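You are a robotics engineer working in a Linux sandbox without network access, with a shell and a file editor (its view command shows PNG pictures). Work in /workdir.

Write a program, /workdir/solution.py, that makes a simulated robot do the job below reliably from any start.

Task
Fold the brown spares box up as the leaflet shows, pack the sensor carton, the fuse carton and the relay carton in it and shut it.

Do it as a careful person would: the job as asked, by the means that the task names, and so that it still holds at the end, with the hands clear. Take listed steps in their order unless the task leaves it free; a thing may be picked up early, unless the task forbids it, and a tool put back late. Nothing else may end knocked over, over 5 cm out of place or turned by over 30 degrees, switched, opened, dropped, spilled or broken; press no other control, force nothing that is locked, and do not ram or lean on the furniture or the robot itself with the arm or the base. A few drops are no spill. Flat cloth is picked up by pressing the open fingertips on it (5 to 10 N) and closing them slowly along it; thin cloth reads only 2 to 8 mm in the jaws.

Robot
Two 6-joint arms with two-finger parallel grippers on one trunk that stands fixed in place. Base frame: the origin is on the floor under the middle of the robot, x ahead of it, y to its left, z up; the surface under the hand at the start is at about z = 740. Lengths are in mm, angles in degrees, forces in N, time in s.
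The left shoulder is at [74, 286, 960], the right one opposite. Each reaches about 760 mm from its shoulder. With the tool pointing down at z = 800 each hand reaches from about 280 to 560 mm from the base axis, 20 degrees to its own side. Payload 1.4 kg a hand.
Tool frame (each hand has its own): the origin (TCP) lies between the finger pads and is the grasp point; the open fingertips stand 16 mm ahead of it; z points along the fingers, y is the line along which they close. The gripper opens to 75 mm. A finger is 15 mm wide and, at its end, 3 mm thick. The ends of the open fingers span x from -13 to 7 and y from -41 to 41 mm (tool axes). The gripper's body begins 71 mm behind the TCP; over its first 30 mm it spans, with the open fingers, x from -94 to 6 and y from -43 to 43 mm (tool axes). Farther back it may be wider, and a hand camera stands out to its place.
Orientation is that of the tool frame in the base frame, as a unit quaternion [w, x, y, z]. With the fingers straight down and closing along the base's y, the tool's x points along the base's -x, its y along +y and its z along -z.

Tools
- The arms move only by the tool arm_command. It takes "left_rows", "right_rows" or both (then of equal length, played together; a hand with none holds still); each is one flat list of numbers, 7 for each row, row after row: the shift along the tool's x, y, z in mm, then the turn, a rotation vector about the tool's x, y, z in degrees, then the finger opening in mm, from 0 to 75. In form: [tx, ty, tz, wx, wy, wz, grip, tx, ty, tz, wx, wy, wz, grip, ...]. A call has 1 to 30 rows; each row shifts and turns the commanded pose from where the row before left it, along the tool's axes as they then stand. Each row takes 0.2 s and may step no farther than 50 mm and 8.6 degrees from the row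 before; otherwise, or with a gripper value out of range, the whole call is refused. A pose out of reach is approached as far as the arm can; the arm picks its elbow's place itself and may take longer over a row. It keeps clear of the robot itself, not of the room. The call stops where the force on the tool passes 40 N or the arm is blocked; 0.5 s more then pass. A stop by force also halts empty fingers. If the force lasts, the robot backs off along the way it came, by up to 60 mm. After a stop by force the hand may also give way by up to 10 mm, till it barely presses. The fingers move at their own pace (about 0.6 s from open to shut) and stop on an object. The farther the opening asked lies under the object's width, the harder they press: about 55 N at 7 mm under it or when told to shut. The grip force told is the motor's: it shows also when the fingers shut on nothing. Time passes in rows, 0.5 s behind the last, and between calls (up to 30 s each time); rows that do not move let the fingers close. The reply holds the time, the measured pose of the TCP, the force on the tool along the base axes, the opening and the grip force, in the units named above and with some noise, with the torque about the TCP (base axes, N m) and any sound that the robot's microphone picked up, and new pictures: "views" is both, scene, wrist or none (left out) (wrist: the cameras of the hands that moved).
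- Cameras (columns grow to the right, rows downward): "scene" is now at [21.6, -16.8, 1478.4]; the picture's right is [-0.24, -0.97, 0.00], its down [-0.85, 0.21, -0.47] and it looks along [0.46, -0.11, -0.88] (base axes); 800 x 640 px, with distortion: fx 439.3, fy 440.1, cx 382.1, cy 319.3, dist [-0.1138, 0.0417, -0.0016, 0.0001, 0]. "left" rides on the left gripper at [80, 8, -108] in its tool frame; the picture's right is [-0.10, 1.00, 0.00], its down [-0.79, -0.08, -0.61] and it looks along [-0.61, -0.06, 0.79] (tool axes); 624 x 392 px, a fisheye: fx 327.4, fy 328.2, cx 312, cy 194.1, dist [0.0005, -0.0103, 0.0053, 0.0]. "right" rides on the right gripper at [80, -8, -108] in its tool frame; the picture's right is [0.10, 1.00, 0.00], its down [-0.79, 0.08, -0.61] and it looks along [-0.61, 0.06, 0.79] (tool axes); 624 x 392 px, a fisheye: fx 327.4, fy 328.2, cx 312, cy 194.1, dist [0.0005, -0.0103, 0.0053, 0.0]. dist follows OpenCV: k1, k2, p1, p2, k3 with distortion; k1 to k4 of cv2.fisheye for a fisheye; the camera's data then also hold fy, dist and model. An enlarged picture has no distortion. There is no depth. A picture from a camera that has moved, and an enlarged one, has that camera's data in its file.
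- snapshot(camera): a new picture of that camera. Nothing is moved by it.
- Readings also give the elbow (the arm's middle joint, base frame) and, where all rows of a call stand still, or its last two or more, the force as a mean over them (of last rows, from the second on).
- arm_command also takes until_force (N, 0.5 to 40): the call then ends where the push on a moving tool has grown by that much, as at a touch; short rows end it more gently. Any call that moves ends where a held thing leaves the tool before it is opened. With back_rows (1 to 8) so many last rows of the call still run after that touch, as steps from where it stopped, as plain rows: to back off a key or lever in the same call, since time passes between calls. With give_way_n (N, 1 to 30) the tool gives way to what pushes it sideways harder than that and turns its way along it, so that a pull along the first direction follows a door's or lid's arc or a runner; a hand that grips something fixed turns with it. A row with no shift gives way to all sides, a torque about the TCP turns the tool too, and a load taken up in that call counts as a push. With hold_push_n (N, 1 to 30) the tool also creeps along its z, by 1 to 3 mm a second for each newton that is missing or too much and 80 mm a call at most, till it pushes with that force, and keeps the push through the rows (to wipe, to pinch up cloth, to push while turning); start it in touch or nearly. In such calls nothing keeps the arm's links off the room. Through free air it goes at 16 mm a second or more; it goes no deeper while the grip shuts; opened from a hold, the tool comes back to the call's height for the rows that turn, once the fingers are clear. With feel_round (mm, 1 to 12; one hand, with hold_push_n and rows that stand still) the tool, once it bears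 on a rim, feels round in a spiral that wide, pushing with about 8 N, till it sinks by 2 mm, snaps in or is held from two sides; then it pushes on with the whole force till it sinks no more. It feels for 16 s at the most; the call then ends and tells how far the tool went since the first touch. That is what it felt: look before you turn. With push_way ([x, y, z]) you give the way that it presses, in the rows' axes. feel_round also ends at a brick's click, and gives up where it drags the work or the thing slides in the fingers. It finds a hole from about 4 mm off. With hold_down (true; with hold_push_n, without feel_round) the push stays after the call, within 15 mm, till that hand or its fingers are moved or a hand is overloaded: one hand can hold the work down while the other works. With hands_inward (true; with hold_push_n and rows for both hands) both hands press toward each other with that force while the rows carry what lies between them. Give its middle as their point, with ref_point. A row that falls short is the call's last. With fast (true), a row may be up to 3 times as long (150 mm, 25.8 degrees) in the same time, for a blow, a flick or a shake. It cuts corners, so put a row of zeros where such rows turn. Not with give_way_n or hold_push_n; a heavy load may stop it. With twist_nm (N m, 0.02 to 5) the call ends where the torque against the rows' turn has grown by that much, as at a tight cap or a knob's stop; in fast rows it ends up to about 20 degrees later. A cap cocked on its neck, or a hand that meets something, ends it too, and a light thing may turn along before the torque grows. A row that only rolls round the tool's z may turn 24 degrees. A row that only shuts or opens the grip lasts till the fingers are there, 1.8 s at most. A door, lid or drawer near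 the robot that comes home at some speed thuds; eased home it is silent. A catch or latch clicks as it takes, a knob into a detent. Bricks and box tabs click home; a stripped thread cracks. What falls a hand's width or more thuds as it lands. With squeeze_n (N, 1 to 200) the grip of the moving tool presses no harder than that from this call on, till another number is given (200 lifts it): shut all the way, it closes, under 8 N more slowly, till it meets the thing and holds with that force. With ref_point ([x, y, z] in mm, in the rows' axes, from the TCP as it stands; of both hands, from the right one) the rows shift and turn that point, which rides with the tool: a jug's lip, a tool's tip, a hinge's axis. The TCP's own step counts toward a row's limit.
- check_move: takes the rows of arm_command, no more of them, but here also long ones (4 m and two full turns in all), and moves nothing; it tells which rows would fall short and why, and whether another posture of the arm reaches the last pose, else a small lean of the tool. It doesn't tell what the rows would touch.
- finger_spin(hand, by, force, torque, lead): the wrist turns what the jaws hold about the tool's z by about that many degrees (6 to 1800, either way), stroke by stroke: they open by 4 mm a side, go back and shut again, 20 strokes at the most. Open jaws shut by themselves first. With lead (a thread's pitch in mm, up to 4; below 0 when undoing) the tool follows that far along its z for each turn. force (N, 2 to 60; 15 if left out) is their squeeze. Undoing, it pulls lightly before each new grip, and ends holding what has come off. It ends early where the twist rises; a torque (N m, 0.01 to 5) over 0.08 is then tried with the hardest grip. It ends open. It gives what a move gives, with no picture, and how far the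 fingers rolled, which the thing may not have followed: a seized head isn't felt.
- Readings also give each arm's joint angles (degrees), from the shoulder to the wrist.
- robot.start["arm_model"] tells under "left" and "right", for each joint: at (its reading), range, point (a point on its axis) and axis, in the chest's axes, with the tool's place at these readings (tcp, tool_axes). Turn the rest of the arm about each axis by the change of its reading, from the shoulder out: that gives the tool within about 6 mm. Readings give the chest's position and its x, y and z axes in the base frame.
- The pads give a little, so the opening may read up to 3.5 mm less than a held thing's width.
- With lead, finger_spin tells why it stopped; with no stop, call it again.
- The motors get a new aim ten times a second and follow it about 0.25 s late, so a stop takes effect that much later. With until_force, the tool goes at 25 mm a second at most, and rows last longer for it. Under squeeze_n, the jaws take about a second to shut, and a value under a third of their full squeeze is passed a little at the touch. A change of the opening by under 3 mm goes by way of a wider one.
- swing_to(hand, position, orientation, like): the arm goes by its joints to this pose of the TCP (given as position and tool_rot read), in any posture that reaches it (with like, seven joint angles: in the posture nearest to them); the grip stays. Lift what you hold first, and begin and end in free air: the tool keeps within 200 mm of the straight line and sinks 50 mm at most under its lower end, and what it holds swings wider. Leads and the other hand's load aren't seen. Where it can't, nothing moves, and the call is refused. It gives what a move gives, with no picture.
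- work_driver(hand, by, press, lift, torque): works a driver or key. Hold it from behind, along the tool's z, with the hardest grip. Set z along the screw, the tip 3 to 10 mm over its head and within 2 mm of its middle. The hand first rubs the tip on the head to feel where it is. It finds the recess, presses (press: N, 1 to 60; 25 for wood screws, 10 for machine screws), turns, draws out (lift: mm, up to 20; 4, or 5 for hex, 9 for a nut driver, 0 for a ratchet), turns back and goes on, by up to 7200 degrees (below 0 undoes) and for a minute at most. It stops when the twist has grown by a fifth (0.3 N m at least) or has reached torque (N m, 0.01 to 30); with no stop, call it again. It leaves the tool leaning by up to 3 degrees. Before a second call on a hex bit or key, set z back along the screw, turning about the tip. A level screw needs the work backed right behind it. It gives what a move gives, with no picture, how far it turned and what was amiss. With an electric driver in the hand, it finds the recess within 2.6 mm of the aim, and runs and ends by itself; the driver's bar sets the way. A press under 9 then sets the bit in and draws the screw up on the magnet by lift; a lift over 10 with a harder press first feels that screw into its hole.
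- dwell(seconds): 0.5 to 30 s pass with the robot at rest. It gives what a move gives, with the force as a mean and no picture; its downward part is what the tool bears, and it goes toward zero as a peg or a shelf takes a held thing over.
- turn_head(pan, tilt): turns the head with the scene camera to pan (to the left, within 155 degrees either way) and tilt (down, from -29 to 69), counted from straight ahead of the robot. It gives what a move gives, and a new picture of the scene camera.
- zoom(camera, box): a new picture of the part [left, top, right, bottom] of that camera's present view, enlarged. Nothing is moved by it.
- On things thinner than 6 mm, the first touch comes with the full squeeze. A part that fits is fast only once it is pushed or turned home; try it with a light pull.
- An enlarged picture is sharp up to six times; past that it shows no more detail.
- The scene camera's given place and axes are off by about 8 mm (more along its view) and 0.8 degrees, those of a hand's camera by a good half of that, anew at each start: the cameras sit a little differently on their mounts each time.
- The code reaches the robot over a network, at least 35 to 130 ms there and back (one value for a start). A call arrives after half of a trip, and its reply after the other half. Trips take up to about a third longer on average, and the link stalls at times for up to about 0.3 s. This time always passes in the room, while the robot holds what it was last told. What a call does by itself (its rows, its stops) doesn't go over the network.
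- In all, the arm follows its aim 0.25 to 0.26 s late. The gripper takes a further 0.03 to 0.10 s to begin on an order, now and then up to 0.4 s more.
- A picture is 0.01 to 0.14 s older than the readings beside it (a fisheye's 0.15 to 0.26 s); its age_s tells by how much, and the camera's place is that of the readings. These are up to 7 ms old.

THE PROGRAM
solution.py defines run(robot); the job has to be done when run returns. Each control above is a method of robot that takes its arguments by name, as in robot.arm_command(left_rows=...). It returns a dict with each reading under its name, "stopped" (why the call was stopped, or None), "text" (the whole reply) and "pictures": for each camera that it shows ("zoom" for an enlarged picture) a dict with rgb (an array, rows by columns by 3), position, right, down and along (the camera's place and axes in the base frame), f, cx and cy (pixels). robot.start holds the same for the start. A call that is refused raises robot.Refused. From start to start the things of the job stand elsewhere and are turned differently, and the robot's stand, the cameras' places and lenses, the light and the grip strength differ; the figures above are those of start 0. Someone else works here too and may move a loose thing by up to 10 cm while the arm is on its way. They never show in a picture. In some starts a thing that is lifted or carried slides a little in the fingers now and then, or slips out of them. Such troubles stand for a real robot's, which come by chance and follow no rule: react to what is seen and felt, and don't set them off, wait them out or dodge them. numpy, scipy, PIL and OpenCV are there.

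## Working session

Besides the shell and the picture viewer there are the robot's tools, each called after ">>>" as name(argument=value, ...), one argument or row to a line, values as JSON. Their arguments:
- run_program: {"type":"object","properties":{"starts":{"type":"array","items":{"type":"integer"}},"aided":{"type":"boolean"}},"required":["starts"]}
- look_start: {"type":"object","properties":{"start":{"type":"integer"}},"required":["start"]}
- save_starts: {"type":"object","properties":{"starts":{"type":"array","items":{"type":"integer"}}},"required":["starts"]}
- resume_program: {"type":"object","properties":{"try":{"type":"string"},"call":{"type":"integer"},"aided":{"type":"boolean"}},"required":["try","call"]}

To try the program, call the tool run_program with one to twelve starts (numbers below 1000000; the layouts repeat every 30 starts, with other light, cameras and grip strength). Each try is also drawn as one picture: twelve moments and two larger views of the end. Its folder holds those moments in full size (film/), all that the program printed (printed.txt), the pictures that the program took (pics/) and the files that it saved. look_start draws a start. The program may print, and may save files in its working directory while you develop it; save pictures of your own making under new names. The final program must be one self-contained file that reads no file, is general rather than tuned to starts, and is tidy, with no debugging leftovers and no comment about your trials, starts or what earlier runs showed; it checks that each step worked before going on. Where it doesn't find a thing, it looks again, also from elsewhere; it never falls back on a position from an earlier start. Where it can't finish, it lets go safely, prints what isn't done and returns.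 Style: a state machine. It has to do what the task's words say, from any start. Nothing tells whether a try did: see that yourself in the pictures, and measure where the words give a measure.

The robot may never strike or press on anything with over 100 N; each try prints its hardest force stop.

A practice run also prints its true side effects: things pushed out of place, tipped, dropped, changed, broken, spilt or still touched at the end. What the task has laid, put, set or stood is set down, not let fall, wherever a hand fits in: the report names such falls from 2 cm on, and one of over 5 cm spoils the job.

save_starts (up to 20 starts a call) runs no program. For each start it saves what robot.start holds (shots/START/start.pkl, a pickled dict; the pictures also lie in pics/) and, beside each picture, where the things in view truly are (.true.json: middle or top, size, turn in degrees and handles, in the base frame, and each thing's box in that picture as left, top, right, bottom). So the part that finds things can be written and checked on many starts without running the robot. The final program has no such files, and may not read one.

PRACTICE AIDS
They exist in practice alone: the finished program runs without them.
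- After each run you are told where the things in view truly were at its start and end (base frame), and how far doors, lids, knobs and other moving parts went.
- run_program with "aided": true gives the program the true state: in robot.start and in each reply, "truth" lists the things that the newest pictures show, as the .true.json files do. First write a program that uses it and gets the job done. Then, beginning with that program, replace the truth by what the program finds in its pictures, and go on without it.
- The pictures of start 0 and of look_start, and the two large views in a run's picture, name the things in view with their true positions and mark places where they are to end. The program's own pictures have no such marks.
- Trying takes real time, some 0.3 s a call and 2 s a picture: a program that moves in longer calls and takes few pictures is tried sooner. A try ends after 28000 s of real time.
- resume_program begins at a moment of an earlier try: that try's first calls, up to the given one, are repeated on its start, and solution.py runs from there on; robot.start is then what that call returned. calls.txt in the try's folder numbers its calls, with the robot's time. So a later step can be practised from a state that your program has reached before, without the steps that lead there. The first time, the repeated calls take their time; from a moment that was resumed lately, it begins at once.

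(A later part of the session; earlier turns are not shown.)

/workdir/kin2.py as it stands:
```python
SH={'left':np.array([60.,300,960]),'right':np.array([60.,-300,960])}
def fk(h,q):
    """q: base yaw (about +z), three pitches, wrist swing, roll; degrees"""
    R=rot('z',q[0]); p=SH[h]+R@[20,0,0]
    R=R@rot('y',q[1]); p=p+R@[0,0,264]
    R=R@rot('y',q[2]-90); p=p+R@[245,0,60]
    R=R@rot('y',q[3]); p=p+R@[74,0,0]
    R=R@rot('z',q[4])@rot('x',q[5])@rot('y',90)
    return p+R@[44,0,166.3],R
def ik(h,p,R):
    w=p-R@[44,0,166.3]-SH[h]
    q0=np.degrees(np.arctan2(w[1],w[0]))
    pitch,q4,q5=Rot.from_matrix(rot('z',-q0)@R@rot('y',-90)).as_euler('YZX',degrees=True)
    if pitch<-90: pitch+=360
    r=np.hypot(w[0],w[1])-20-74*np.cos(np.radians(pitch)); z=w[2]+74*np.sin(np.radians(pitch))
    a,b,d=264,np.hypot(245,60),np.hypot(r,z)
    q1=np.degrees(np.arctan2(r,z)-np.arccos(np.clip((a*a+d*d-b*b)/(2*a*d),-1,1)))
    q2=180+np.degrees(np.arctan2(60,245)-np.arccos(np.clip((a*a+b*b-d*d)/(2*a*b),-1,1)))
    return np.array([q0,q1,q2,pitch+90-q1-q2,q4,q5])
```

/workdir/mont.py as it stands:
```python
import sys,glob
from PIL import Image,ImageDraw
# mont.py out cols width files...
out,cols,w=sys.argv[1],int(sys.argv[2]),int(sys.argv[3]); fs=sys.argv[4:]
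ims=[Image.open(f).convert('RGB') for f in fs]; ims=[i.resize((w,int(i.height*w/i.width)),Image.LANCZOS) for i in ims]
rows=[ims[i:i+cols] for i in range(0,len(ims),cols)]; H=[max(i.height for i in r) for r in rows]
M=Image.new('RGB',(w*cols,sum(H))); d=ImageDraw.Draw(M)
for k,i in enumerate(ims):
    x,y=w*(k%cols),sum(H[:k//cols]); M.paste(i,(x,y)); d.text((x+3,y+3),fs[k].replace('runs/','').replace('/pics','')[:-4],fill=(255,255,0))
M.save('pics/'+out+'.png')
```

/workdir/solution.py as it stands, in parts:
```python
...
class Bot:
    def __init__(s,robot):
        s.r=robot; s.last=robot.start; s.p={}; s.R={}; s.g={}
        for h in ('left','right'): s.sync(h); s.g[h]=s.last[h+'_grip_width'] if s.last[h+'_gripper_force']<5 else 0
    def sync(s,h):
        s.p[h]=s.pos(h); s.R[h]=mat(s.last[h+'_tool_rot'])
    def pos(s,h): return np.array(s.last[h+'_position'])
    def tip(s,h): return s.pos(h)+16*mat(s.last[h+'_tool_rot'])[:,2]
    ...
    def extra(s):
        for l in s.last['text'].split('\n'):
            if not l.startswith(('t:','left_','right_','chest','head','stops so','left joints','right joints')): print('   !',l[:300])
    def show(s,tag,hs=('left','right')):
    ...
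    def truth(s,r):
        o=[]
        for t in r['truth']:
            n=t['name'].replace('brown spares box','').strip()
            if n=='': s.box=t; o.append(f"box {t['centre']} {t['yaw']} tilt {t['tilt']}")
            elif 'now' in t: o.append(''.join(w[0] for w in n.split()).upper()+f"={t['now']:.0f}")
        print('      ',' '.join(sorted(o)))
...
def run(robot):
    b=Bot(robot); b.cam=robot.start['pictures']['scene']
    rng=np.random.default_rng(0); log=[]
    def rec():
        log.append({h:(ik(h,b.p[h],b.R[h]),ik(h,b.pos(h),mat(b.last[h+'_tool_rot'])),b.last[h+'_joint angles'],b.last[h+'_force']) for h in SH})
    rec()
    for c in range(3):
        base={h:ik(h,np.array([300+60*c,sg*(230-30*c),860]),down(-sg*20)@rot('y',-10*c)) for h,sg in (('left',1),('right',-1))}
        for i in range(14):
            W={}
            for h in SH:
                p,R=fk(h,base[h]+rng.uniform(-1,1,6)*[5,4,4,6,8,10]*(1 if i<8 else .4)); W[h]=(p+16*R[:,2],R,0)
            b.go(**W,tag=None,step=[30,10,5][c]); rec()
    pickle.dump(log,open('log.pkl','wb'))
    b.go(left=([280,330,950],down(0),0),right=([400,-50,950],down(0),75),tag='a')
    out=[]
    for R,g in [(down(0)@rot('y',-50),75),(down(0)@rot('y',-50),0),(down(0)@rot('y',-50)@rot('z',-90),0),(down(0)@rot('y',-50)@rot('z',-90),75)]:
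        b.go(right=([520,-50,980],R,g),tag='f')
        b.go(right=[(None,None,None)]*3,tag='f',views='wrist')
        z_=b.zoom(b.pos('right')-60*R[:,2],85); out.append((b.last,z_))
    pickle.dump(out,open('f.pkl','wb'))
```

View /workdir/pics/a.png

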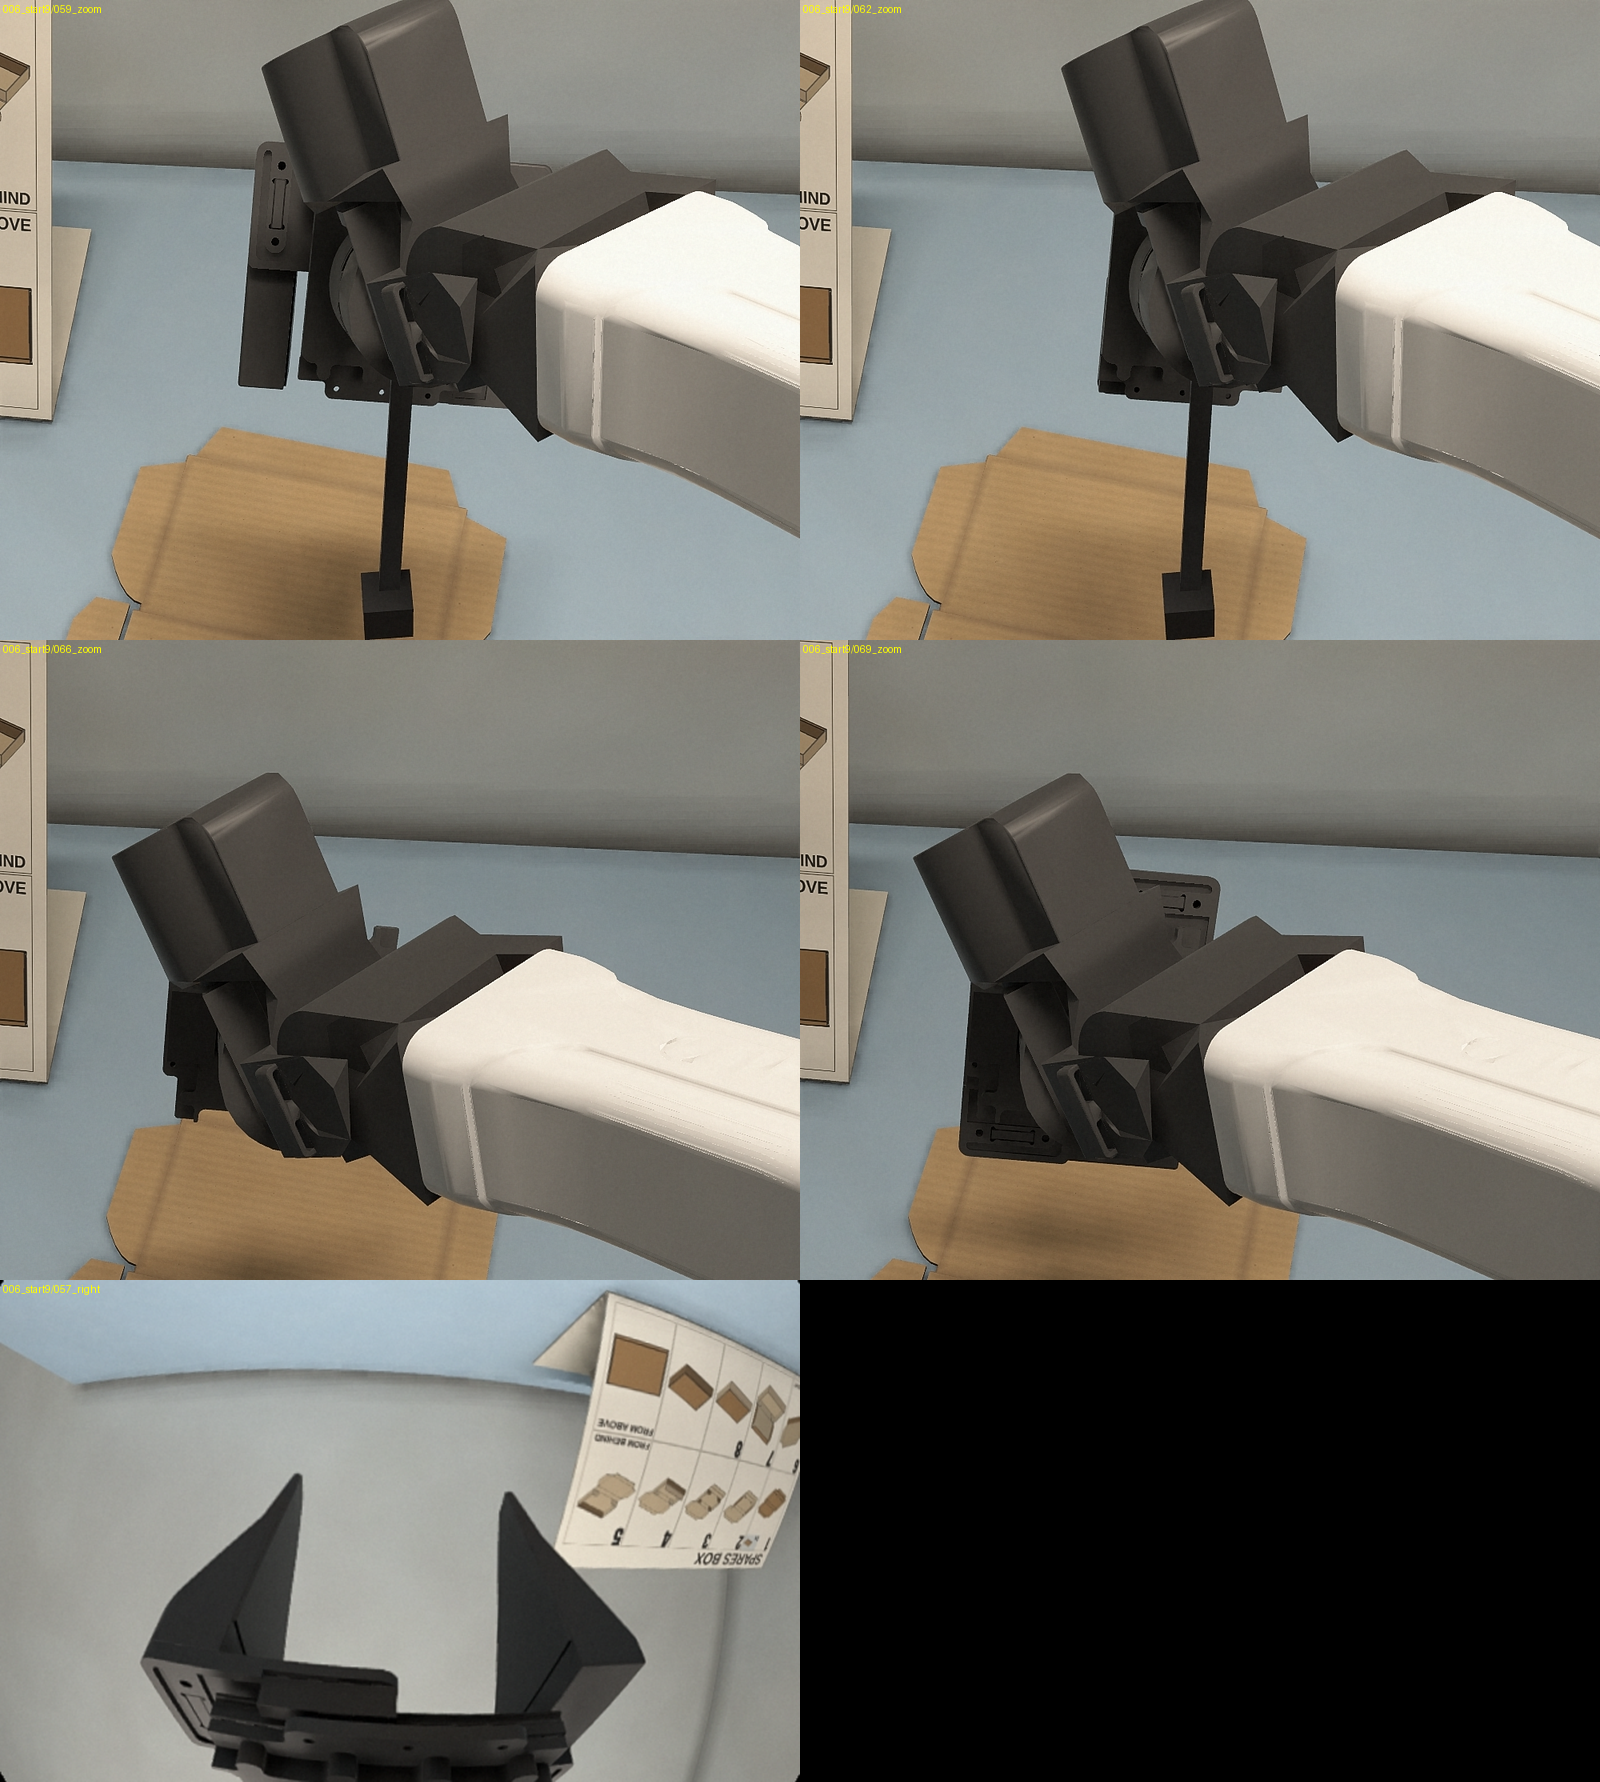

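```bash
cd /workdir; cat > lib1.py <<'E'
import numpy as np, json, pickle, time, cv2
from scipy.spatial.transform import Rotation as Rot
np.set_printoptions(precision=1,suppress=True,linewidth=200)
def quat(R):
    x,y,z,w=Rot.from_matrix(R).as_quat(); return [w,x,y,z]
def mat(q): return Rot.from_quat([q[1],q[2],q[3],q[0]]).as_matrix()
def rot(ax,a): return Rot.from_euler(ax,a,degrees=True).as_matrix()
def rotvec(R): return Rot.from_matrix(R).as_rotvec(degrees=True)
D=np.diag([-1.,1,-1])
def down(yaw=0): return rot('z',yaw)@D
E
cat kin2.py >> lib1.py; cat >> lib1.py <<'E'
BAND={'left':np.array([.45,1.0,.85,.9,.85,.85]),'right':np.array([.33,1.0,.85,.9,.85,.85])}
BIAS={'left':np.array([-.08,.14,.15,.08,.1,0]),'right':np.array([.05,.3,-.12,.33,0,0])}
LO=np.array([-148,-88,2,-88,-88,-118]);HI=np.array([148,118,175,88,88,118])
class Bot:
    def __init__(s,robot):
        s.r=robot; s.last=robot.start; s.p={}; s.R={}; s.g={}; s.cp={}; s.cR={}; s.dir={}; s.log=[]; s.n=0
        for h in SH: s.sync(h); s.g[h]=s.last[h+'_grip_width'] if s.last[h+'_gripper_force']<5 else 0
        s.cam=robot.start['pictures'].get('scene'); s.Bc=np.array([0,0,0.]); s.BR=np.eye(3); s.ang={}
        if s.last.get('truth'): s.truth(s.last); s.frame()
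    def sync(s,h):
        s.cp[h]=s.p[h]=s.pos(h); s.cR[h]=s.R[h]=s.rot(h); s.dir[h]=np.zeros(6)
    def pos(s,h): return np.array(s.last[h+'_position'])
    def rot(s,h): return mat(s.last[h+'_tool_rot'])
    def tip(s,h): return s.pos(h)+16*s.rot(h)[:,2]
    def ctip(s,h): return s.p[h]+16*s.R[h][:,2]
    def inb(s,p): return s.BR.T@(p-s.Bc)
    def go(s,left=None,right=None,step=25,turn=6,tag='',free=True,**kw):
        """way points (tip,R,grip) for each hand, box frame"""
        W={h:w for h,w in (('left',left),('right',right)) if w is not None}
        W={h:([w] if isinstance(w,tuple) else w) for h,w in W.items()}
        rows={h:[] for h in W}
        qp={h:ik(h,s.p[h],s.R[h]) for h in W}
        for i in range(max(len(w) for w in W.values())):
            n=1; T={}
            for h,w in W.items():
                t,R,g=w[min(i,len(w)-1)]
                R=s.R[h] if R is None else s.BR@R; g=s.g[h] if g is None else g
                t=s.ctip(h) if t is None else s.B(*t)
                rv=rotvec(s.R[h].T@R)
                n=max(n,int(np.ceil(np.linalg.norm(t-s.ctip(h))/step)),int(np.ceil(np.linalg.norm(rv)/turn)))
                T[h]=(s.ctip(h),t,s.R[h].copy(),rv,s.g[h],g)
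            for k in range(1,n+1):
                C={}
                for h,(t0,t,R0,rv,g0,g) in T.items():
                    R=R0@Rot.from_rotvec(rv*k/n,degrees=True).as_matrix(); p=t0+(t-t0)*k/n-16*R[:,2]
                    q=ik(h,p,R); dq=q-qp[h]; qp[h]=q
                    if (q<LO).any() or (q>HI).any(): print('   LIMIT',h,q)
                    s.dir[h]=np.clip(s.dir[h]+dq/.12,-1,1)
                    C[h]=fk(h,q+BAND[h]*s.dir[h]-BIAS[h]); s.p[h]=p; s.R[h]=R; s.g[h]=g0+(g-g0)*k/n
                m=max(max(int(np.linalg.norm(C[h][0]-s.cp[h])/49.5),int(np.linalg.norm(rotvec(s.cR[h].T@C[h][1]))/8.5)) for h in C)+1
                for h,(p,R) in C.items():
                    rv=rotvec(s.cR[h].T@R)/m; d=(p-s.cp[h])/m
                    for _ in range(m):
                        rows[h].append([*(s.cR[h].T@d),*rv,min(75,max(0,s.g[h]))]); s.cp[h]=s.cp[h]+d; s.cR[h]=s.cR[h]@Rot.from_rotvec(rv,degrees=True).as_matrix()
        N=len(next(iter(rows.values())))
        for a in range(0,N,30):
            k=dict(kw)
            if a+30<N: k.pop('views',None)
            s.last=s.r.arm_command(**{h+'_rows':[float(x) for r in rows[h][a:a+30] for x in r] for h in rows},**k); s.n+=1
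            s.extra()
            if s.last['stopped']:
                for h in rows: s.sync(h)
                break
        s.log.append({h:(ik(h,s.cp[h],s.cR[h]),ik(h,s.pos(h),s.rot(h)),s.dir[h].copy(),tag) for h in rows})
        s.show(tag,rows)
        return s.last
    def extra(s):
        for l in s.last['text'].split('\n'):
            if not l.startswith(('t:','left_','right_','chest','head','stops so','left joints','right joints')): print('   !',l[:300])
    def show(s,tag,hs=('left','right')):
        if tag is None: return
        for h in hs:
            print(f"{s.n} {tag:6s} t{s.last['t']} {h[0]} tip",s.inb(s.tip(h)),'err',s.BR.T@(s.tip(h)-s.ctip(h)),'F',s.BR.T@np.array(s.last[h+'_force']),'g',s.last[h+'_grip_width'])
        if s.last.get('truth') and s.last.get('pictures'): s.truth(s.last)
    def truth(s,r):
        o=[]
        for t in r['truth']:
            n=t['name'].replace('brown spares box','').strip()
            if n=='': s.box=t; o.append(f"box {t['centre']} {t['yaw']} tilt {t['tilt']}")
            elif 'now' in t: k=''.join(w[0] for w in n.split()).upper(); s.ang[k]=t['now']; o.append(k+f"={t['now']:.0f}")
        print('      ',' '.join(sorted(o)))
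    def frame(s):
        s.Bc=np.array([*s.box['centre'][:2],740.]); s.BR=rot('z',s.box['yaw'])
    def B(s,x,y,z): return s.Bc+s.BR@np.array([x,y,z],float)
    def zoom(s,P=(0,0,0),half=90):
        c=s.cam; d=s.B(*P)-c['position']; x=d@c['right']/(d@c['along']); y=d@c['down']/(d@c['along']); r2=x*x+y*y; k=1+c['dist'][0]*r2+c['dist'][1]*r2*r2
        u=c['cx']+c['f']*x*k; v=c['cy']+c['fy']*y*k
        r=s.r.zoom(camera='scene',box=[int(max(0,u-half*1.25)),int(max(0,v-half)),int(min(800,u+half*1.25)),int(min(640,v+half))]); s.n+=1
        if r.get('truth'): s.truth(r)
        return r
def ori(face,lean=0,toward=None):
    """box frame; face: heading of the tool's -x (90 = away from robot); the tip leans by lean toward heading 'toward'"""
    toward=face if toward is None else toward
    return rot('z',toward)@rot('y',-lean)@rot('z',face-toward)@D
STILL=(None,None,None)
E
cat > e3.py <<'E'
def run(robot):
    b=Bot(robot); out=[]
    b.go(left=([-70,0,130],ori(0,50),75),right=([30,0,130],ori(90),0),tag='a')
    for f,g in ((90,0),(180,0),(180,40)):
        b.go(right=[([30,0,130],ori(f),g),STILL,STILL],tag='a')
        out.append((b.last,robot.zoom(camera='left',box=[170,60,454,300])))
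    pickle.dump(out,open('f.pkl','wb'))
    b.go(left=([-20,0,40],ori(45,15),0),right=([160,0,40],ori(90,20,180),0),tag='over',views='wrist')
    b.go(left=([-20,0,-8],None,0),right=([160,0,-4],None,0),tag='down',step=10,views='wrist')
    b.zoom()
    b.go(right=([135,0,-3],None,0),tag='in',step=5,views='wrist')
    for P in ([130,0,10],[118,0,22],[103,0,28]):
        b.go(right=(P,None,0),tag='arc',step=4); b.zoom()
    b.go(right=([150,0,28],None,0),tag='back',step=10); b.zoom()
    robot.dwell(seconds=10); b.zoom()
E
cat lib1.py e3.py > solution.py
```

```text
(no output)
```

>>> run_program(
  starts=[9],
  aided=true,
)

```text
start 9: the program ran to its end; ended at 37 s after 21 calls; force stops 0; side effects: spares box is still touched; picture: runs/007_start9/film.png
truly, at the start (base frame, mm): brown spares box middle [382.0, -9.0, 741.0], turned -100.0 degrees; sensor carton middle [440.0, 360.0, 752.0], turned -113.0 degrees; brown spares box inside top [383.0, -9.0, 743.0], turned -100.0 degrees; fuse carton middle [457.0, -315.0, 750.0], turned -175.0 degrees; relay carton middle [311.0, -227.0, 753.0], turned 16.0 degrees; brown spares box left front ear middle [312.0, 126.0, 741.0], turned to 0.0 degrees (shut 90.0, open 0.0); brown spares box front wall middle [292.0, 7.0, 741.0], turned to -0.0 degrees (shut 90.0, open 0.0); brown spares box left side middle [403.0, 110.0, 741.0], turned to 0.0 degrees (shut 90.0, open 0.0); brown spares box wall top middle [270.0, 11.0, 741.0], turned to -0.0 degrees (shut 90.0, open 0.0); brown spares box inner wall middle [249.0, 15.0, 741.0], turned to -0.0 degrees (shut 90.0, open 0.0); brown spares box left back ear middle [491.0, 94.0, 741.0], turned to 0.0 degrees (shut 90.0, open 0.0);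 brown spares box back wall middle [471.0, -24.0, 741.0], turned to -0.0 degrees (shut 90.0, open 0.0); brown spares box right front ear middle [271.0, -111.0, 741.0], turned to 0.0 degrees (shut 90.0, open 0.0); brown spares box right side middle [361.0, -127.0, 741.0], turned to 0.0 degrees (shut 90.0, open 0.0); brown spares box right back ear middle [449.0, -143.0, 741.0], turned to 0.0 degrees (shut 90.0, open 0.0); brown spares box left lid wing middle [577.0, 70.0, 741.0], turned to 0.0 degrees (shut 90.0, open 0.0)
truly, at the end (base frame, mm): brown spares box middle [382.0, -9.0, 741.0], turned -100.0 degrees; sensor carton middle [440.0, 360.0, 752.0], turned -113.0 degrees; brown spares box inside top [383.0, -9.0, 743.0], turned -100.0 degrees; fuse carton middle [457.0, -315.0, 750.0], turned -175.0 degrees; relay carton middle [311.0, -227.0, 753.0], turned 16.0 degrees; brown spares box right side middle [361.0, -128.0, 741.0], turned to 0.0 degrees (shut 90.0, open 0.0); brown spares box left side middle [403.0, 110.0, 741.0], turned to 0.0 degrees (shut 90.0, open 0.0); brown spares box front wall middle [292.0, 7.0, 741.0], turned to 0.0 degrees (shut 90.0, open 0.0); brown spares box back wall middle [471.0, -24.0, 741.0], turned to 0.0 degrees (shut 90.0, open 0.0); brown spares box right front ear middle [271.0, -111.0, 742.0], turned to -0.0 degrees (shut 90.0, open 0.0); brown spares box right back ear middle [450.0, -143.0, 742.0], turned to 0.0 degrees (shut 90.0, open 0.0); brown spares box wall top middle [270.0, 11.0, 742.0], turned to -0.0 degrees (shut 90.0, open 0.0); brown spares box left front ear middle [312.0, 126.0, 742.0], turned to 0.0 degrees (shut 90.0, open 0.0); brown spares box left back ear middle [491.0, 94.0, 741.0], turned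 to 0.0 degrees (shut 90.0, open 0.0); brown spares box inner wall middle [249.0, 15.0, 742.0], turned to -0.0 degrees (shut 90.0, open 0.0); brown spares box lid middle [555.0, -39.0, 742.0], turned to -0.0 degrees (shut 90.0, open 0.0)
truly, parts that move: brown spares box left front ear turns from 90 (shut) to 0 (open) degrees: 0 at the start, 0 to 0 on the way, 0 at the end; brown spares box front wall turns from 90 (shut) to 0 (open) degrees: -0 at the start, -0 to -0 on the way, 0 at the end; brown spares box left side turns from 90 (shut) to 0 (open) degrees: 0 at the start, 0 to 0 on the way, 0 at the end; brown spares box wall top turns from 90 (shut) to 0 (open) degrees: -0 at the start, -0 to -0 on the way, -0 at the end; brown spares box inner wall turns from 90 (shut) to 0 (open) degrees: -0 at the start, -0 to -0 on the way, -0 at the end; brown spares box left back ear turns from 90 (shut) to 0 (open) degrees: 0 at the start, 0 to 0 on the way, 0 at the end; brown spares box back wall turns from 90 (shut) to 0 (open) degrees: -0 at the start, -0 to -0 on the way, 0 at the end; brown spares box right front ear turns from 90 (shut) to 0 (open) degrees: 0 at the start, 0 to 0 on the way, -0 at the end
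       BW=-0 FW=-0 IW=-0 LBE=0 LFE=0 LLW=0 LS=0 RBE=0 RFE=0 RS=0 WT=-0 box [382.0, -9.0, 741.0] -100.0 tilt 0
1 a      t4.2 l tip [-73.4   1.3 127.8] err [-3.4  1.3 -2.2] F [ 1.3 -6.2 -0.8] g 75.0
1 a      t4.2 r tip [ 30.7   1.5 130.2] err [0.7 1.5 0.2] F [ 5.4 -5.7 -1.8] g 0.0
2 a      t5.5 r tip [ 29.8   1.7 130.4] err [-0.2  1.7  0.4] F [ 5.2 -5.1 -1.5] g 0.0
3 a      t9.6 r tip [ 30.4   1.8 128. ] err [ 0.4  1.8 -2. ] F [-5.7  4.1  1.3] g 0.0
4 a      t11.6 r tip [ 30.9   2.2 127.5] err [ 0.9  2.2 -2.5] F [-0.4 -0.4  0.8] g 40.0
5 over   t15.5 l tip [-19.    1.   41.3] err [1.  1.  1.3] F [-4.3 -6.5  0.3] g 0.0
5 over   t15.5 r tip [162.6  -4.   38. ] err [ 2.6 -4.  -2. ] F [-1.1  3.7 -2.4] g 0.0
       BW=-0 FW=-0 IW=-0 L=0 LBE=0 LFE=0 LS=0 RBE=0 RFE=0 RS=0 WT=-0 box [382.0, -9.0, 741.0] -100.0 tilt 0
6 down   t17.2 l tip [-20.9  -0.7   7. ] err [-0.9 -0.7 15. ] F [-0.8 -0.8  9. ] g 0.0
6 down   t17.2 r tip [159.5  -2.2  -0.5] err [-0.5 -2.2  3.5] F [1.  0.8 4.5] g 0.0
       BW=0 FW=0 IW=-0 L=-0 LBE=0 LFE=0 LS=0 RBE=0 RFE=-0 RS=0 WT=-0 box [382.0, -9.0, 741.0] -100.0 tilt 0
       BW=0 FW=0 IW=-0 L=-0 LBE=0 LFE=0 LS=0 RBE=0 RFE=-0 RS=0 WT=-0 box [382.0, -9.0, 741.0] -100.0 tilt 0
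8 in     t19.1 r tip [146.5   1.   -0.4] err [11.5  1.   2.6] F [ 7.6 -3.1  7.8] g 0.0
       BW=0 FW=0 IW=-0 LBE=0 LFE=0 LS=0 RBE=0 RFE=-0 RLW=-0 RS=0 WT=-0 box [382.0, -9.0, 741.0] -100.0 tilt 0
9 arc    t20.6 r tip [133.5   2.9   8.3] err [ 3.5  2.9 -1.7] F [ 1.  -1.2 -2.2] g 0.0
       BW=0 FW=0 IW=-0 LBE=0 LFE=0 LS=0 RBE=0 RFE=-0 RLW=-0 RS=0 WT=-0 box [382.0, -9.0, 741.0] -100.0 tilt 0
11 arc    t22.3 r tip [120.6   2.4  19.8] err [ 2.6  2.4 -2.2] F [ 0.1 -0.7 -2.8] g 0.0
       BW=0 FW=0 IW=-0 LBE=0 LFE=0 LS=0 RBE=0 RFE=-0 RLW=-0 RS=0 WT=-0 box [382.0, -9.0, 741.0] -100.0 tilt 0
13 arc    t24.0 r tip [105.4   1.4  25.7] err [ 2.4  1.4 -2.3] F [ 1.3 -1.4 -2. ] g 0.0
       BW=0 FW=0 IW=-0 LBE=0 LFE=0 LS=0 RBE=0 RFE=-0 RLW=-0 RS=0 WT=-0 box [382.0, -9.0, 741.0] -100.0 tilt 0
15 back   t25.7 r tip [149.9  -1.8  27.1] err [-0.1 -1.8 -0.9] F [-2.3  3.7 -1.3] g 0.0
       BW=0 FW=0 IW=-0 L=-0 LBE=0 LFE=0 LS=0 RBE=0 RFE=-0 RS=0 WT=-0 box [382.0, -9.0, 741.0] -100.0 tilt 0
       BW=0 FW=0 IW=-0 L=-0 LBE=0 LFE=0 LS=0 RBE=0 RFE=-0 RS=0 WT=-0 box [382.0, -9.0, 741.0] -100.0 tilt 0
```

```bash
cd /workdir; R=$(ls -d runs/* | tail -1); cat $R/printed.txt; ls $R/pics/*png; python3 mont.py a 3 660 $(ls $R/pics/*.png | tail -n +4 | head -12)
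```

```text
       BW=-0 FW=-0 IW=-0 LBE=0 LFE=0 LLW=0 LS=0 RBE=0 RFE=0 RS=0 WT=-0 box [382.0, -9.0, 741.0] -100.0 tilt 0
1 a      t4.2 l tip [-73.4   1.3 127.8] err [-3.4  1.3 -2.2] F [ 1.3 -6.2 -0.8] g 75.0
1 a      t4.2 r tip [ 30.7   1.5 130.2] err [0.7 1.5 0.2] F [ 5.4 -5.7 -1.8] g 0.0
2 a      t5.5 r tip [ 29.8   1.7 130.4] err [-0.2  1.7  0.4] F [ 5.2 -5.1 -1.5] g 0.0
3 a      t9.6 r tip [ 30.4   1.8 128. ] err [ 0.4  1.8 -2. ] F [-5.7  4.1  1.3] g 0.0
4 a      t11.6 r tip [ 30.9   2.2 127.5] err [ 0.9  2.2 -2.5] F [-0.4 -0.4  0.8] g 40.0
5 over   t15.5 l tip [-19.    1.   41.3] err [1.  1.  1.3] F [-4.3 -6.5  0.3] g 0.0
5 over   t15.5 r tip [162.6  -4.   38. ] err [ 2.6 -4.  -2. ] F [-1.1  3.7 -2.4] g 0.0
       BW=-0 FW=-0 IW=-0 L=0 LBE=0 LFE=0 LS=0 RBE=0 RFE=0 RS=0 WT=-0 box [382.0, -9.0, 741.0] -100.0 tilt 0
6 down   t17.2 l tip [-20.9  -0.7   7. ] err [-0.9 -0.7 15. ] F [-0.8 -0.8  9. ] g 0.0
6 down   t17.2 r tip [159.5  -2.2  -0.5] err [-0.5 -2.2  3.5] F [1.  0.8 4.5] g 0.0
       BW=0 FW=0 IW=-0 L=-0 LBE=0 LFE=0 LS=0 RBE=0 RFE=-0 RS=0 WT=-0 box [382.0, -9.0, 741.0] -100.0 tilt 0
       BW=0 FW=0 IW=-0 L=-0 LBE=0 LFE=0 LS=0 RBE=0 RFE=-0 RS=0 WT=-0 box [382.0, -9.0, 741.0] -100.0 tilt 0
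8 in     t19.1 r tip [146.5   1.   -0.4] err [11.5  1.   2.6] F [ 7.6 -3.1  7.8] g 0.0
       BW=0 FW=0 IW=-0 LBE=0 LFE=0 LS=0 RBE=0 RFE=-0 RLW=-0 RS=0 WT=-0 box [382.0, -9.0, 741.0] -100.0 tilt 0
9 arc    t20.6 r tip [133.5   2.9   8.3] err [ 3.5  2.9 -1.7] F [ 1.  -1.2 -2.2] g 0.0
       BW=0 FW=0 IW=-0 LBE=0 LFE=0 LS=0 RBE=0 RFE=-0 RLW=-0 RS=0 WT=-0 box [382.0, -9.0, 741.0] -100.0 tilt 0
11 arc    t22.3 r tip [120.6   2.4  19.8] err [ 2.6  2.4 -2.2] F [ 0.1 -0.7 -2.8] g 0.0
       BW=0 FW=0 IW=-0 LBE=0 LFE=0 LS=0 RBE=0 RFE=-0 RLW=-0 RS=0 WT=-0 box [382.0, -9.0, 741.0] -100.0 tilt 0
13 arc    t24.0 r tip [105.4   1.4  25.7] err [ 2.4  1.4 -2.3] F [ 1.3 -1.4 -2. ] g 0.0
       BW=0 FW=0 IW=-0 LBE=0 LFE=0 LS=0 RBE=0 RFE=-0 RLW=-0 RS=0 WT=-0 box [382.0, -9.0, 741.0] -100.0 tilt 0
15 back   t25.7 r tip [149.9  -1.8  27.1] err [-0.1 -1.8 -0.9] F [-2.3  3.7 -1.3] g 0.0
       BW=0 FW=0 IW=-0 L=-0 LBE=0 LFE=0 LS=0 RBE=0 RFE=-0 RS=0 WT=-0 box [382.0, -9.0, 741.0] -100.0 tilt 0
       BW=0 FW=0 IW=-0 L=-0 LBE=0 LFE=0 LS=0 RBE=0 RFE=-0 RS=0 WT=-0 box [382.0, -9.0, 741.0] -100.0 tilt 0
runs/007_start9/pics/000_left.png
runs/007_start9/pics/000_right.png
runs/007_start9/pics/000_scene.png
runs/007_start9/pics/004_zoom.png
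runs/007_start9/pics/006_zoom.png
runs/007_start9/pics/009_zoom.png
runs/007_start9/pics/010_left.png
runs/007_start9/pics/010_right.png
runs/007_start9/pics/011_left.png
runs/007_start9/pics/011_right.png
runs/007_start9/pics/013_zoom.png
runs/007_start9/pics/014_right.png
runs/007_start9/pics/016_zoom.png
runs/007_start9/pics/019_zoom.png
runs/007_start9/pics/021_zoom.png
runs/007_start9/pics/023_zoom.png
runs/007_start9/pics/026_zoom.png
```

View /workdir/pics/a.png

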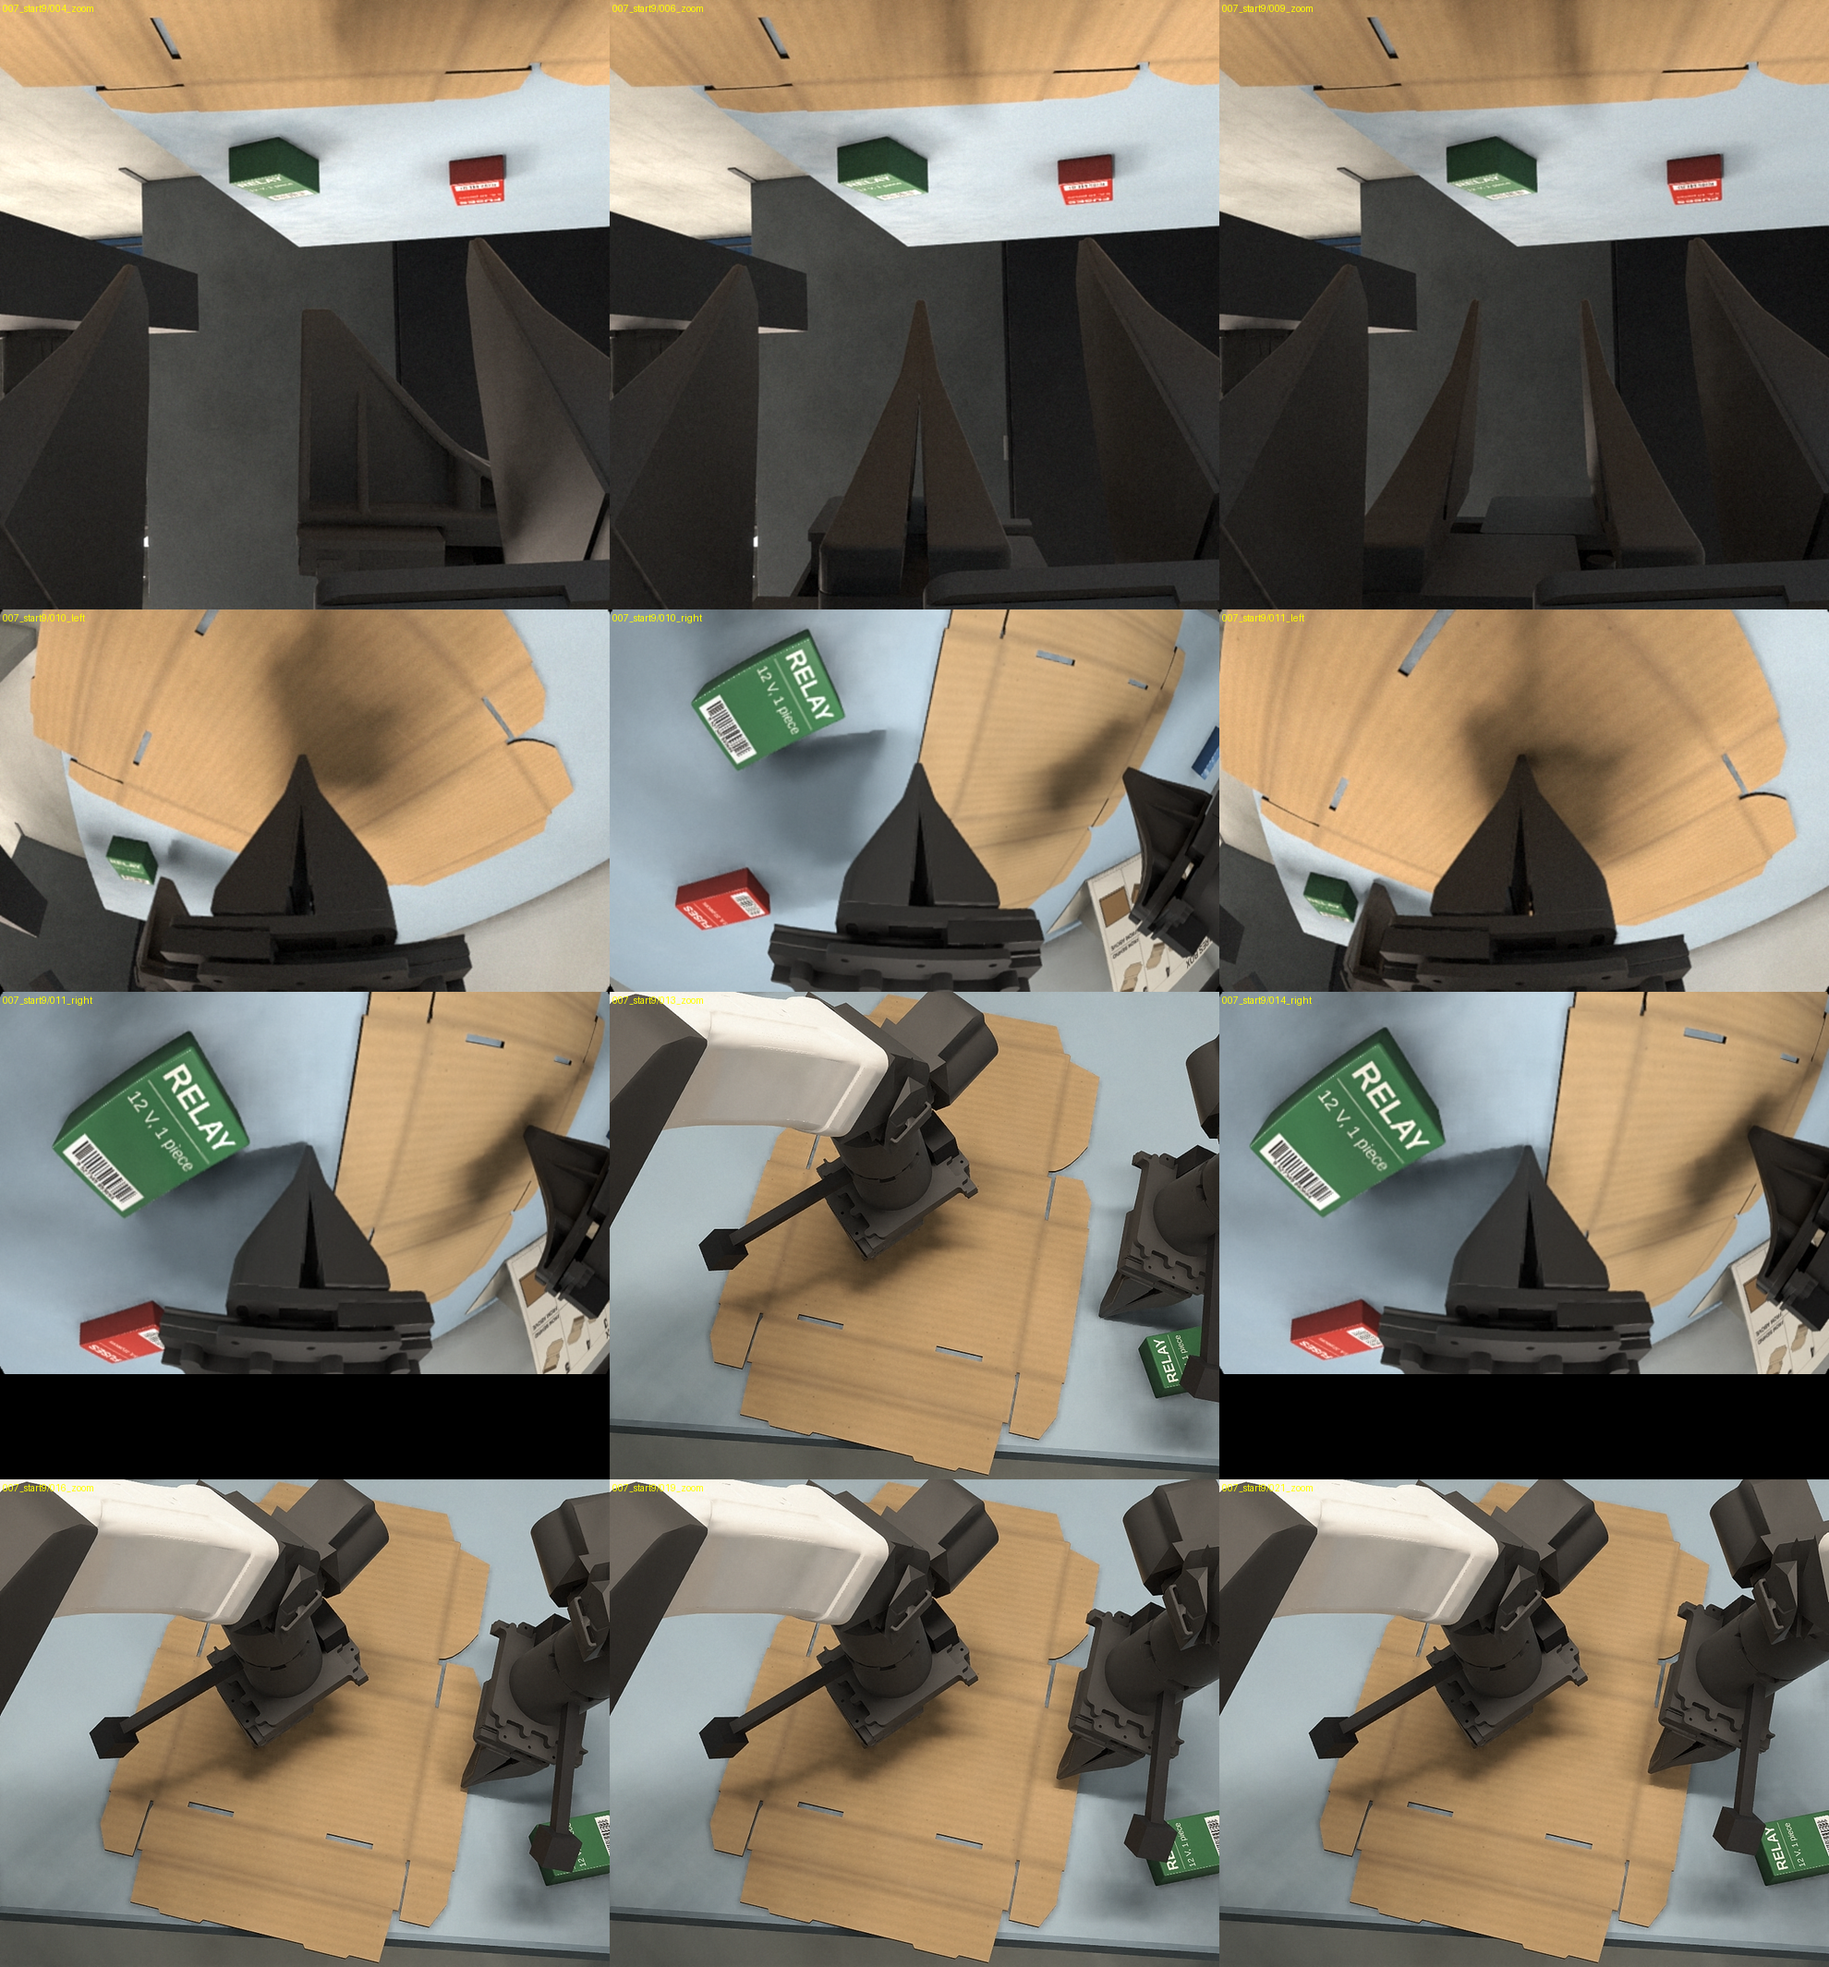

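```bash
cd /workdir; cat runs/007_start9/calls.txt | head -12 | tr '\n' ';'; cat > e3.py <<'E'
def run(robot):
    b=Bot(robot); out=[]
    b.go(left=([-20,0,40],ori(45,15),0),right=([155,0,40],ori(90,20,180),0),tag=None)
    b.go(left=([-20,0,-12],None,0),right=([155,0,-2],None,0),tag='down',step=10)
    b.go(right=([126,0,-1],None,0),tag='in',step=5,views='wrist')
    for P in ([124,0,10],[113,0,22],[103,0,28]):
        b.go(right=(P,None,0),tag='arc',step=4,views='wrist')
    b.go(right=([150,0,28],None,0),tag='back',step=10); b.zoom()
    robot.dwell(seconds=10); b.zoom()
E
python3 - <<'E'
s=open('/workdir/lib1.py').read()
s=s.replace("""o.append(k+f"={t['now']:.0f}")""","""o+=[k+f"={t['now']:.0f}"]*(abs(t['now'])>1)""")
open('/workdir/lib1.py','w').write(s)
E
cat lib1.py e3.py > solution.py
cat > m.sh <<'E'
#!/bin/bash
# m.sh cols width first count [pattern] : montage of last run's pictures
R=${RUN:-$(ls -d runs/* | tail -1)}; python3 mont.py a $1 $2 $(ls $R/pics/*${5}*.png | grep -v /000_ | tail -n +$3 | head -$4)
E
chmod +x m.sh
```

```text
1 4.2 s arm_command;2 5.5 s arm_command;3 5.6 s zoom;4 9.6 s arm_command;5 9.7 s zoom;6 11.6 s arm_command;7 11.7 s zoom;8 15.5 s arm_command;9 17.2 s arm_command;10 17.3 s zoom;11 19.1 s arm_command;12 20.6 s arm_command;
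```

>>> run_program(
  starts=[9],
  aided=true,
)

```text
start 9: the program ran to its end; ended at 23 s after 10 calls; force stops 0; side effects: spares box is still touched; picture: runs/008_start9/film.png
truly, at the start (base frame, mm): brown spares box middle [382.0, -9.0, 741.0], turned -100.0 degrees; sensor carton middle [440.0, 360.0, 752.0], turned -113.0 degrees; brown spares box inside top [383.0, -9.0, 743.0], turned -100.0 degrees; fuse carton middle [457.0, -315.0, 750.0], turned -175.0 degrees; relay carton middle [311.0, -227.0, 753.0], turned 16.0 degrees; brown spares box left front ear middle [312.0, 126.0, 741.0], turned to 0.0 degrees (shut 90.0, open 0.0); brown spares box front wall middle [292.0, 7.0, 741.0], turned to -0.0 degrees (shut 90.0, open 0.0); brown spares box left side middle [403.0, 110.0, 741.0], turned to 0.0 degrees (shut 90.0, open 0.0); brown spares box wall top middle [270.0, 11.0, 741.0], turned to -0.0 degrees (shut 90.0, open 0.0); brown spares box inner wall middle [249.0, 15.0, 741.0], turned to -0.0 degrees (shut 90.0, open 0.0); brown spares box left back ear middle [491.0, 94.0, 741.0], turned to 0.0 degrees (shut 90.0, open 0.0); brown spares box back wall middle [471.0, -24.0, 741.0], turned to -0.0 degrees (shut 90.0, open 0.0); brown spares box right front ear middle [271.0, -111.0, 741.0], turned to 0.0 degrees (shut 90.0, open 0.0); brown spares box right side middle [361.0, -127.0, 741.0], turned to 0.0 degrees (shut 90.0, open 0.0); brown spares box right back ear middle [449.0, -143.0, 741.0], turned to 0.0 degrees (shut 90.0, open 0.0); brown spares box left lid wing middle [577.0, 70.0, 741.0], turned to 0.0 degrees (shut 90.0, open 0.0)
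truly, at the end (base frame, mm): brown spares box middle [382.0, -9.0, 741.0], turned -100.0 degrees; sensor carton middle [440.0, 360.0, 752.0], turned -113.0 degrees; brown spares box inside top [383.0, -9.0, 743.0], turned -100.0 degrees; fuse carton middle [457.0, -315.0, 750.0], turned -175.0 degrees; relay carton middle [311.0, -227.0, 753.0], turned 16.0 degrees; brown spares box right side middle [361.0, -128.0, 741.0], turned to 0.0 degrees (shut 90.0, open 0.0); brown spares box left side middle [403.0, 110.0, 741.0], turned to 0.0 degrees (shut 90.0, open 0.0); brown spares box front wall middle [292.0, 7.0, 741.0], turned to 0.0 degrees (shut 90.0, open 0.0); brown spares box back wall middle [471.0, -25.0, 741.0], turned to 0.0 degrees (shut 90.0, open 0.0); brown spares box right front ear middle [271.0, -111.0, 742.0], turned to 0.0 degrees (shut 90.0, open 0.0); brown spares box right back ear middle [450.0, -143.0, 742.0], turned to 0.1 degrees (shut 90.0, open 0.0); brown spares box wall top middle [270.0, 11.0, 742.0], turned to -0.0 degrees (shut 90.0, open 0.0); brown spares box left front ear middle [312.0, 126.0, 742.0], turned to 0.0 degrees (shut 90.0, open 0.0); brown spares box left back ear middle [491.0, 94.0, 741.0], turned to 0.0 degrees (shut 90.0, open 0.0); brown spares box inner wall middle [249.0, 15.0, 742.0], turned to -0.0 degrees (shut 90.0, open 0.0); brown spares box lid middle [555.0, -39.0, 742.0], turned to -0.0 degrees (shut 90.0, open 0.0)
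truly, parts that move: brown spares box left front ear turns from 90 (shut) to 0 (open) degrees: 0 at the start, 0 to 0 on the way, 0 at the end; brown spares box front wall turns from 90 (shut) to 0 (open) degrees: -0 at the start, -0 to -0 on the way, 0 at the end; brown spares box left side turns from 90 (shut) to 0 (open) degrees: 0 at the start, 0 to 0 on the way, 0 at the end; brown spares box wall top turns from 90 (shut) to 0 (open) degrees: -0 at the start, -0 to -0 on the way, -0 at the end; brown spares box inner wall turns from 90 (shut) to 0 (open) degrees: -0 at the start, -0 to -0 on the way, -0 at the end; brown spares box left back ear turns from 90 (shut) to 0 (open) degrees: 0 at the start, 0 to 0 on the way, 0 at the end; brown spares box back wall turns from 90 (shut) to 0 (open) degrees: -0 at the start, -0 to -0 on the way, 0 at the end; brown spares box right front ear turns from 90 (shut) to 0 (open) degrees: 0 at the start, 0 to 0 on the way, 0 at the end
       box [382.0, -9.0, 741.0] -100.0 tilt 0
2 down   t4.5 l tip [-19.1  -0.5   6.7] err [ 0.9 -0.5 18.7] F [-2.1 -0.2 11.3] g 0.0
2 down   t4.5 r tip [154.8  -2.   -0.6] err [-0.2 -2.   1.4] F [-1.  -0.4  2. ] g 0.0
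3 in     t6.3 r tip [139.8   1.5  -0.4] err [13.8  1.5  0.6] F [ 7.7 -4.6  6.3] g 0.0
       box [382.0, -9.0, 741.0] -100.0 tilt 0
4 arc    t7.5 r tip [137.4  -3.    3.5] err [13.4 -3.  -6.5] F [ 1.3 -0.4 -3.4] g 0.0
       box [382.0, -9.0, 741.0] -100.0 tilt 0
5 arc    t9.1 r tip [116.7   2.1  19.3] err [ 3.7  2.1 -2.7] F [ 1.4 -0.4 -3.4] g 0.0
       box [382.0, -9.0, 741.0] -100.0 tilt 0
6 arc    t10.4 r tip [105.6   1.1  25.5] err [ 2.6  1.1 -2.5] F [ 1.4  0.1 -3.3] g 0.0
       box [382.0, -9.0, 741.0] -100.0 tilt 0
7 back   t12.0 r tip [149.7  -2.6  26.7] err [-0.3 -2.6 -1.3] F [-1.5  3.6 -2.2] g 0.0
       box [382.0, -9.0, 741.0] -100.0 tilt 0
       box [382.0, -9.0, 741.0] -100.0 tilt 0
```

```bash
cd /workdir; ./m.sh 3 500 1 6
```

```text
(no output)
```

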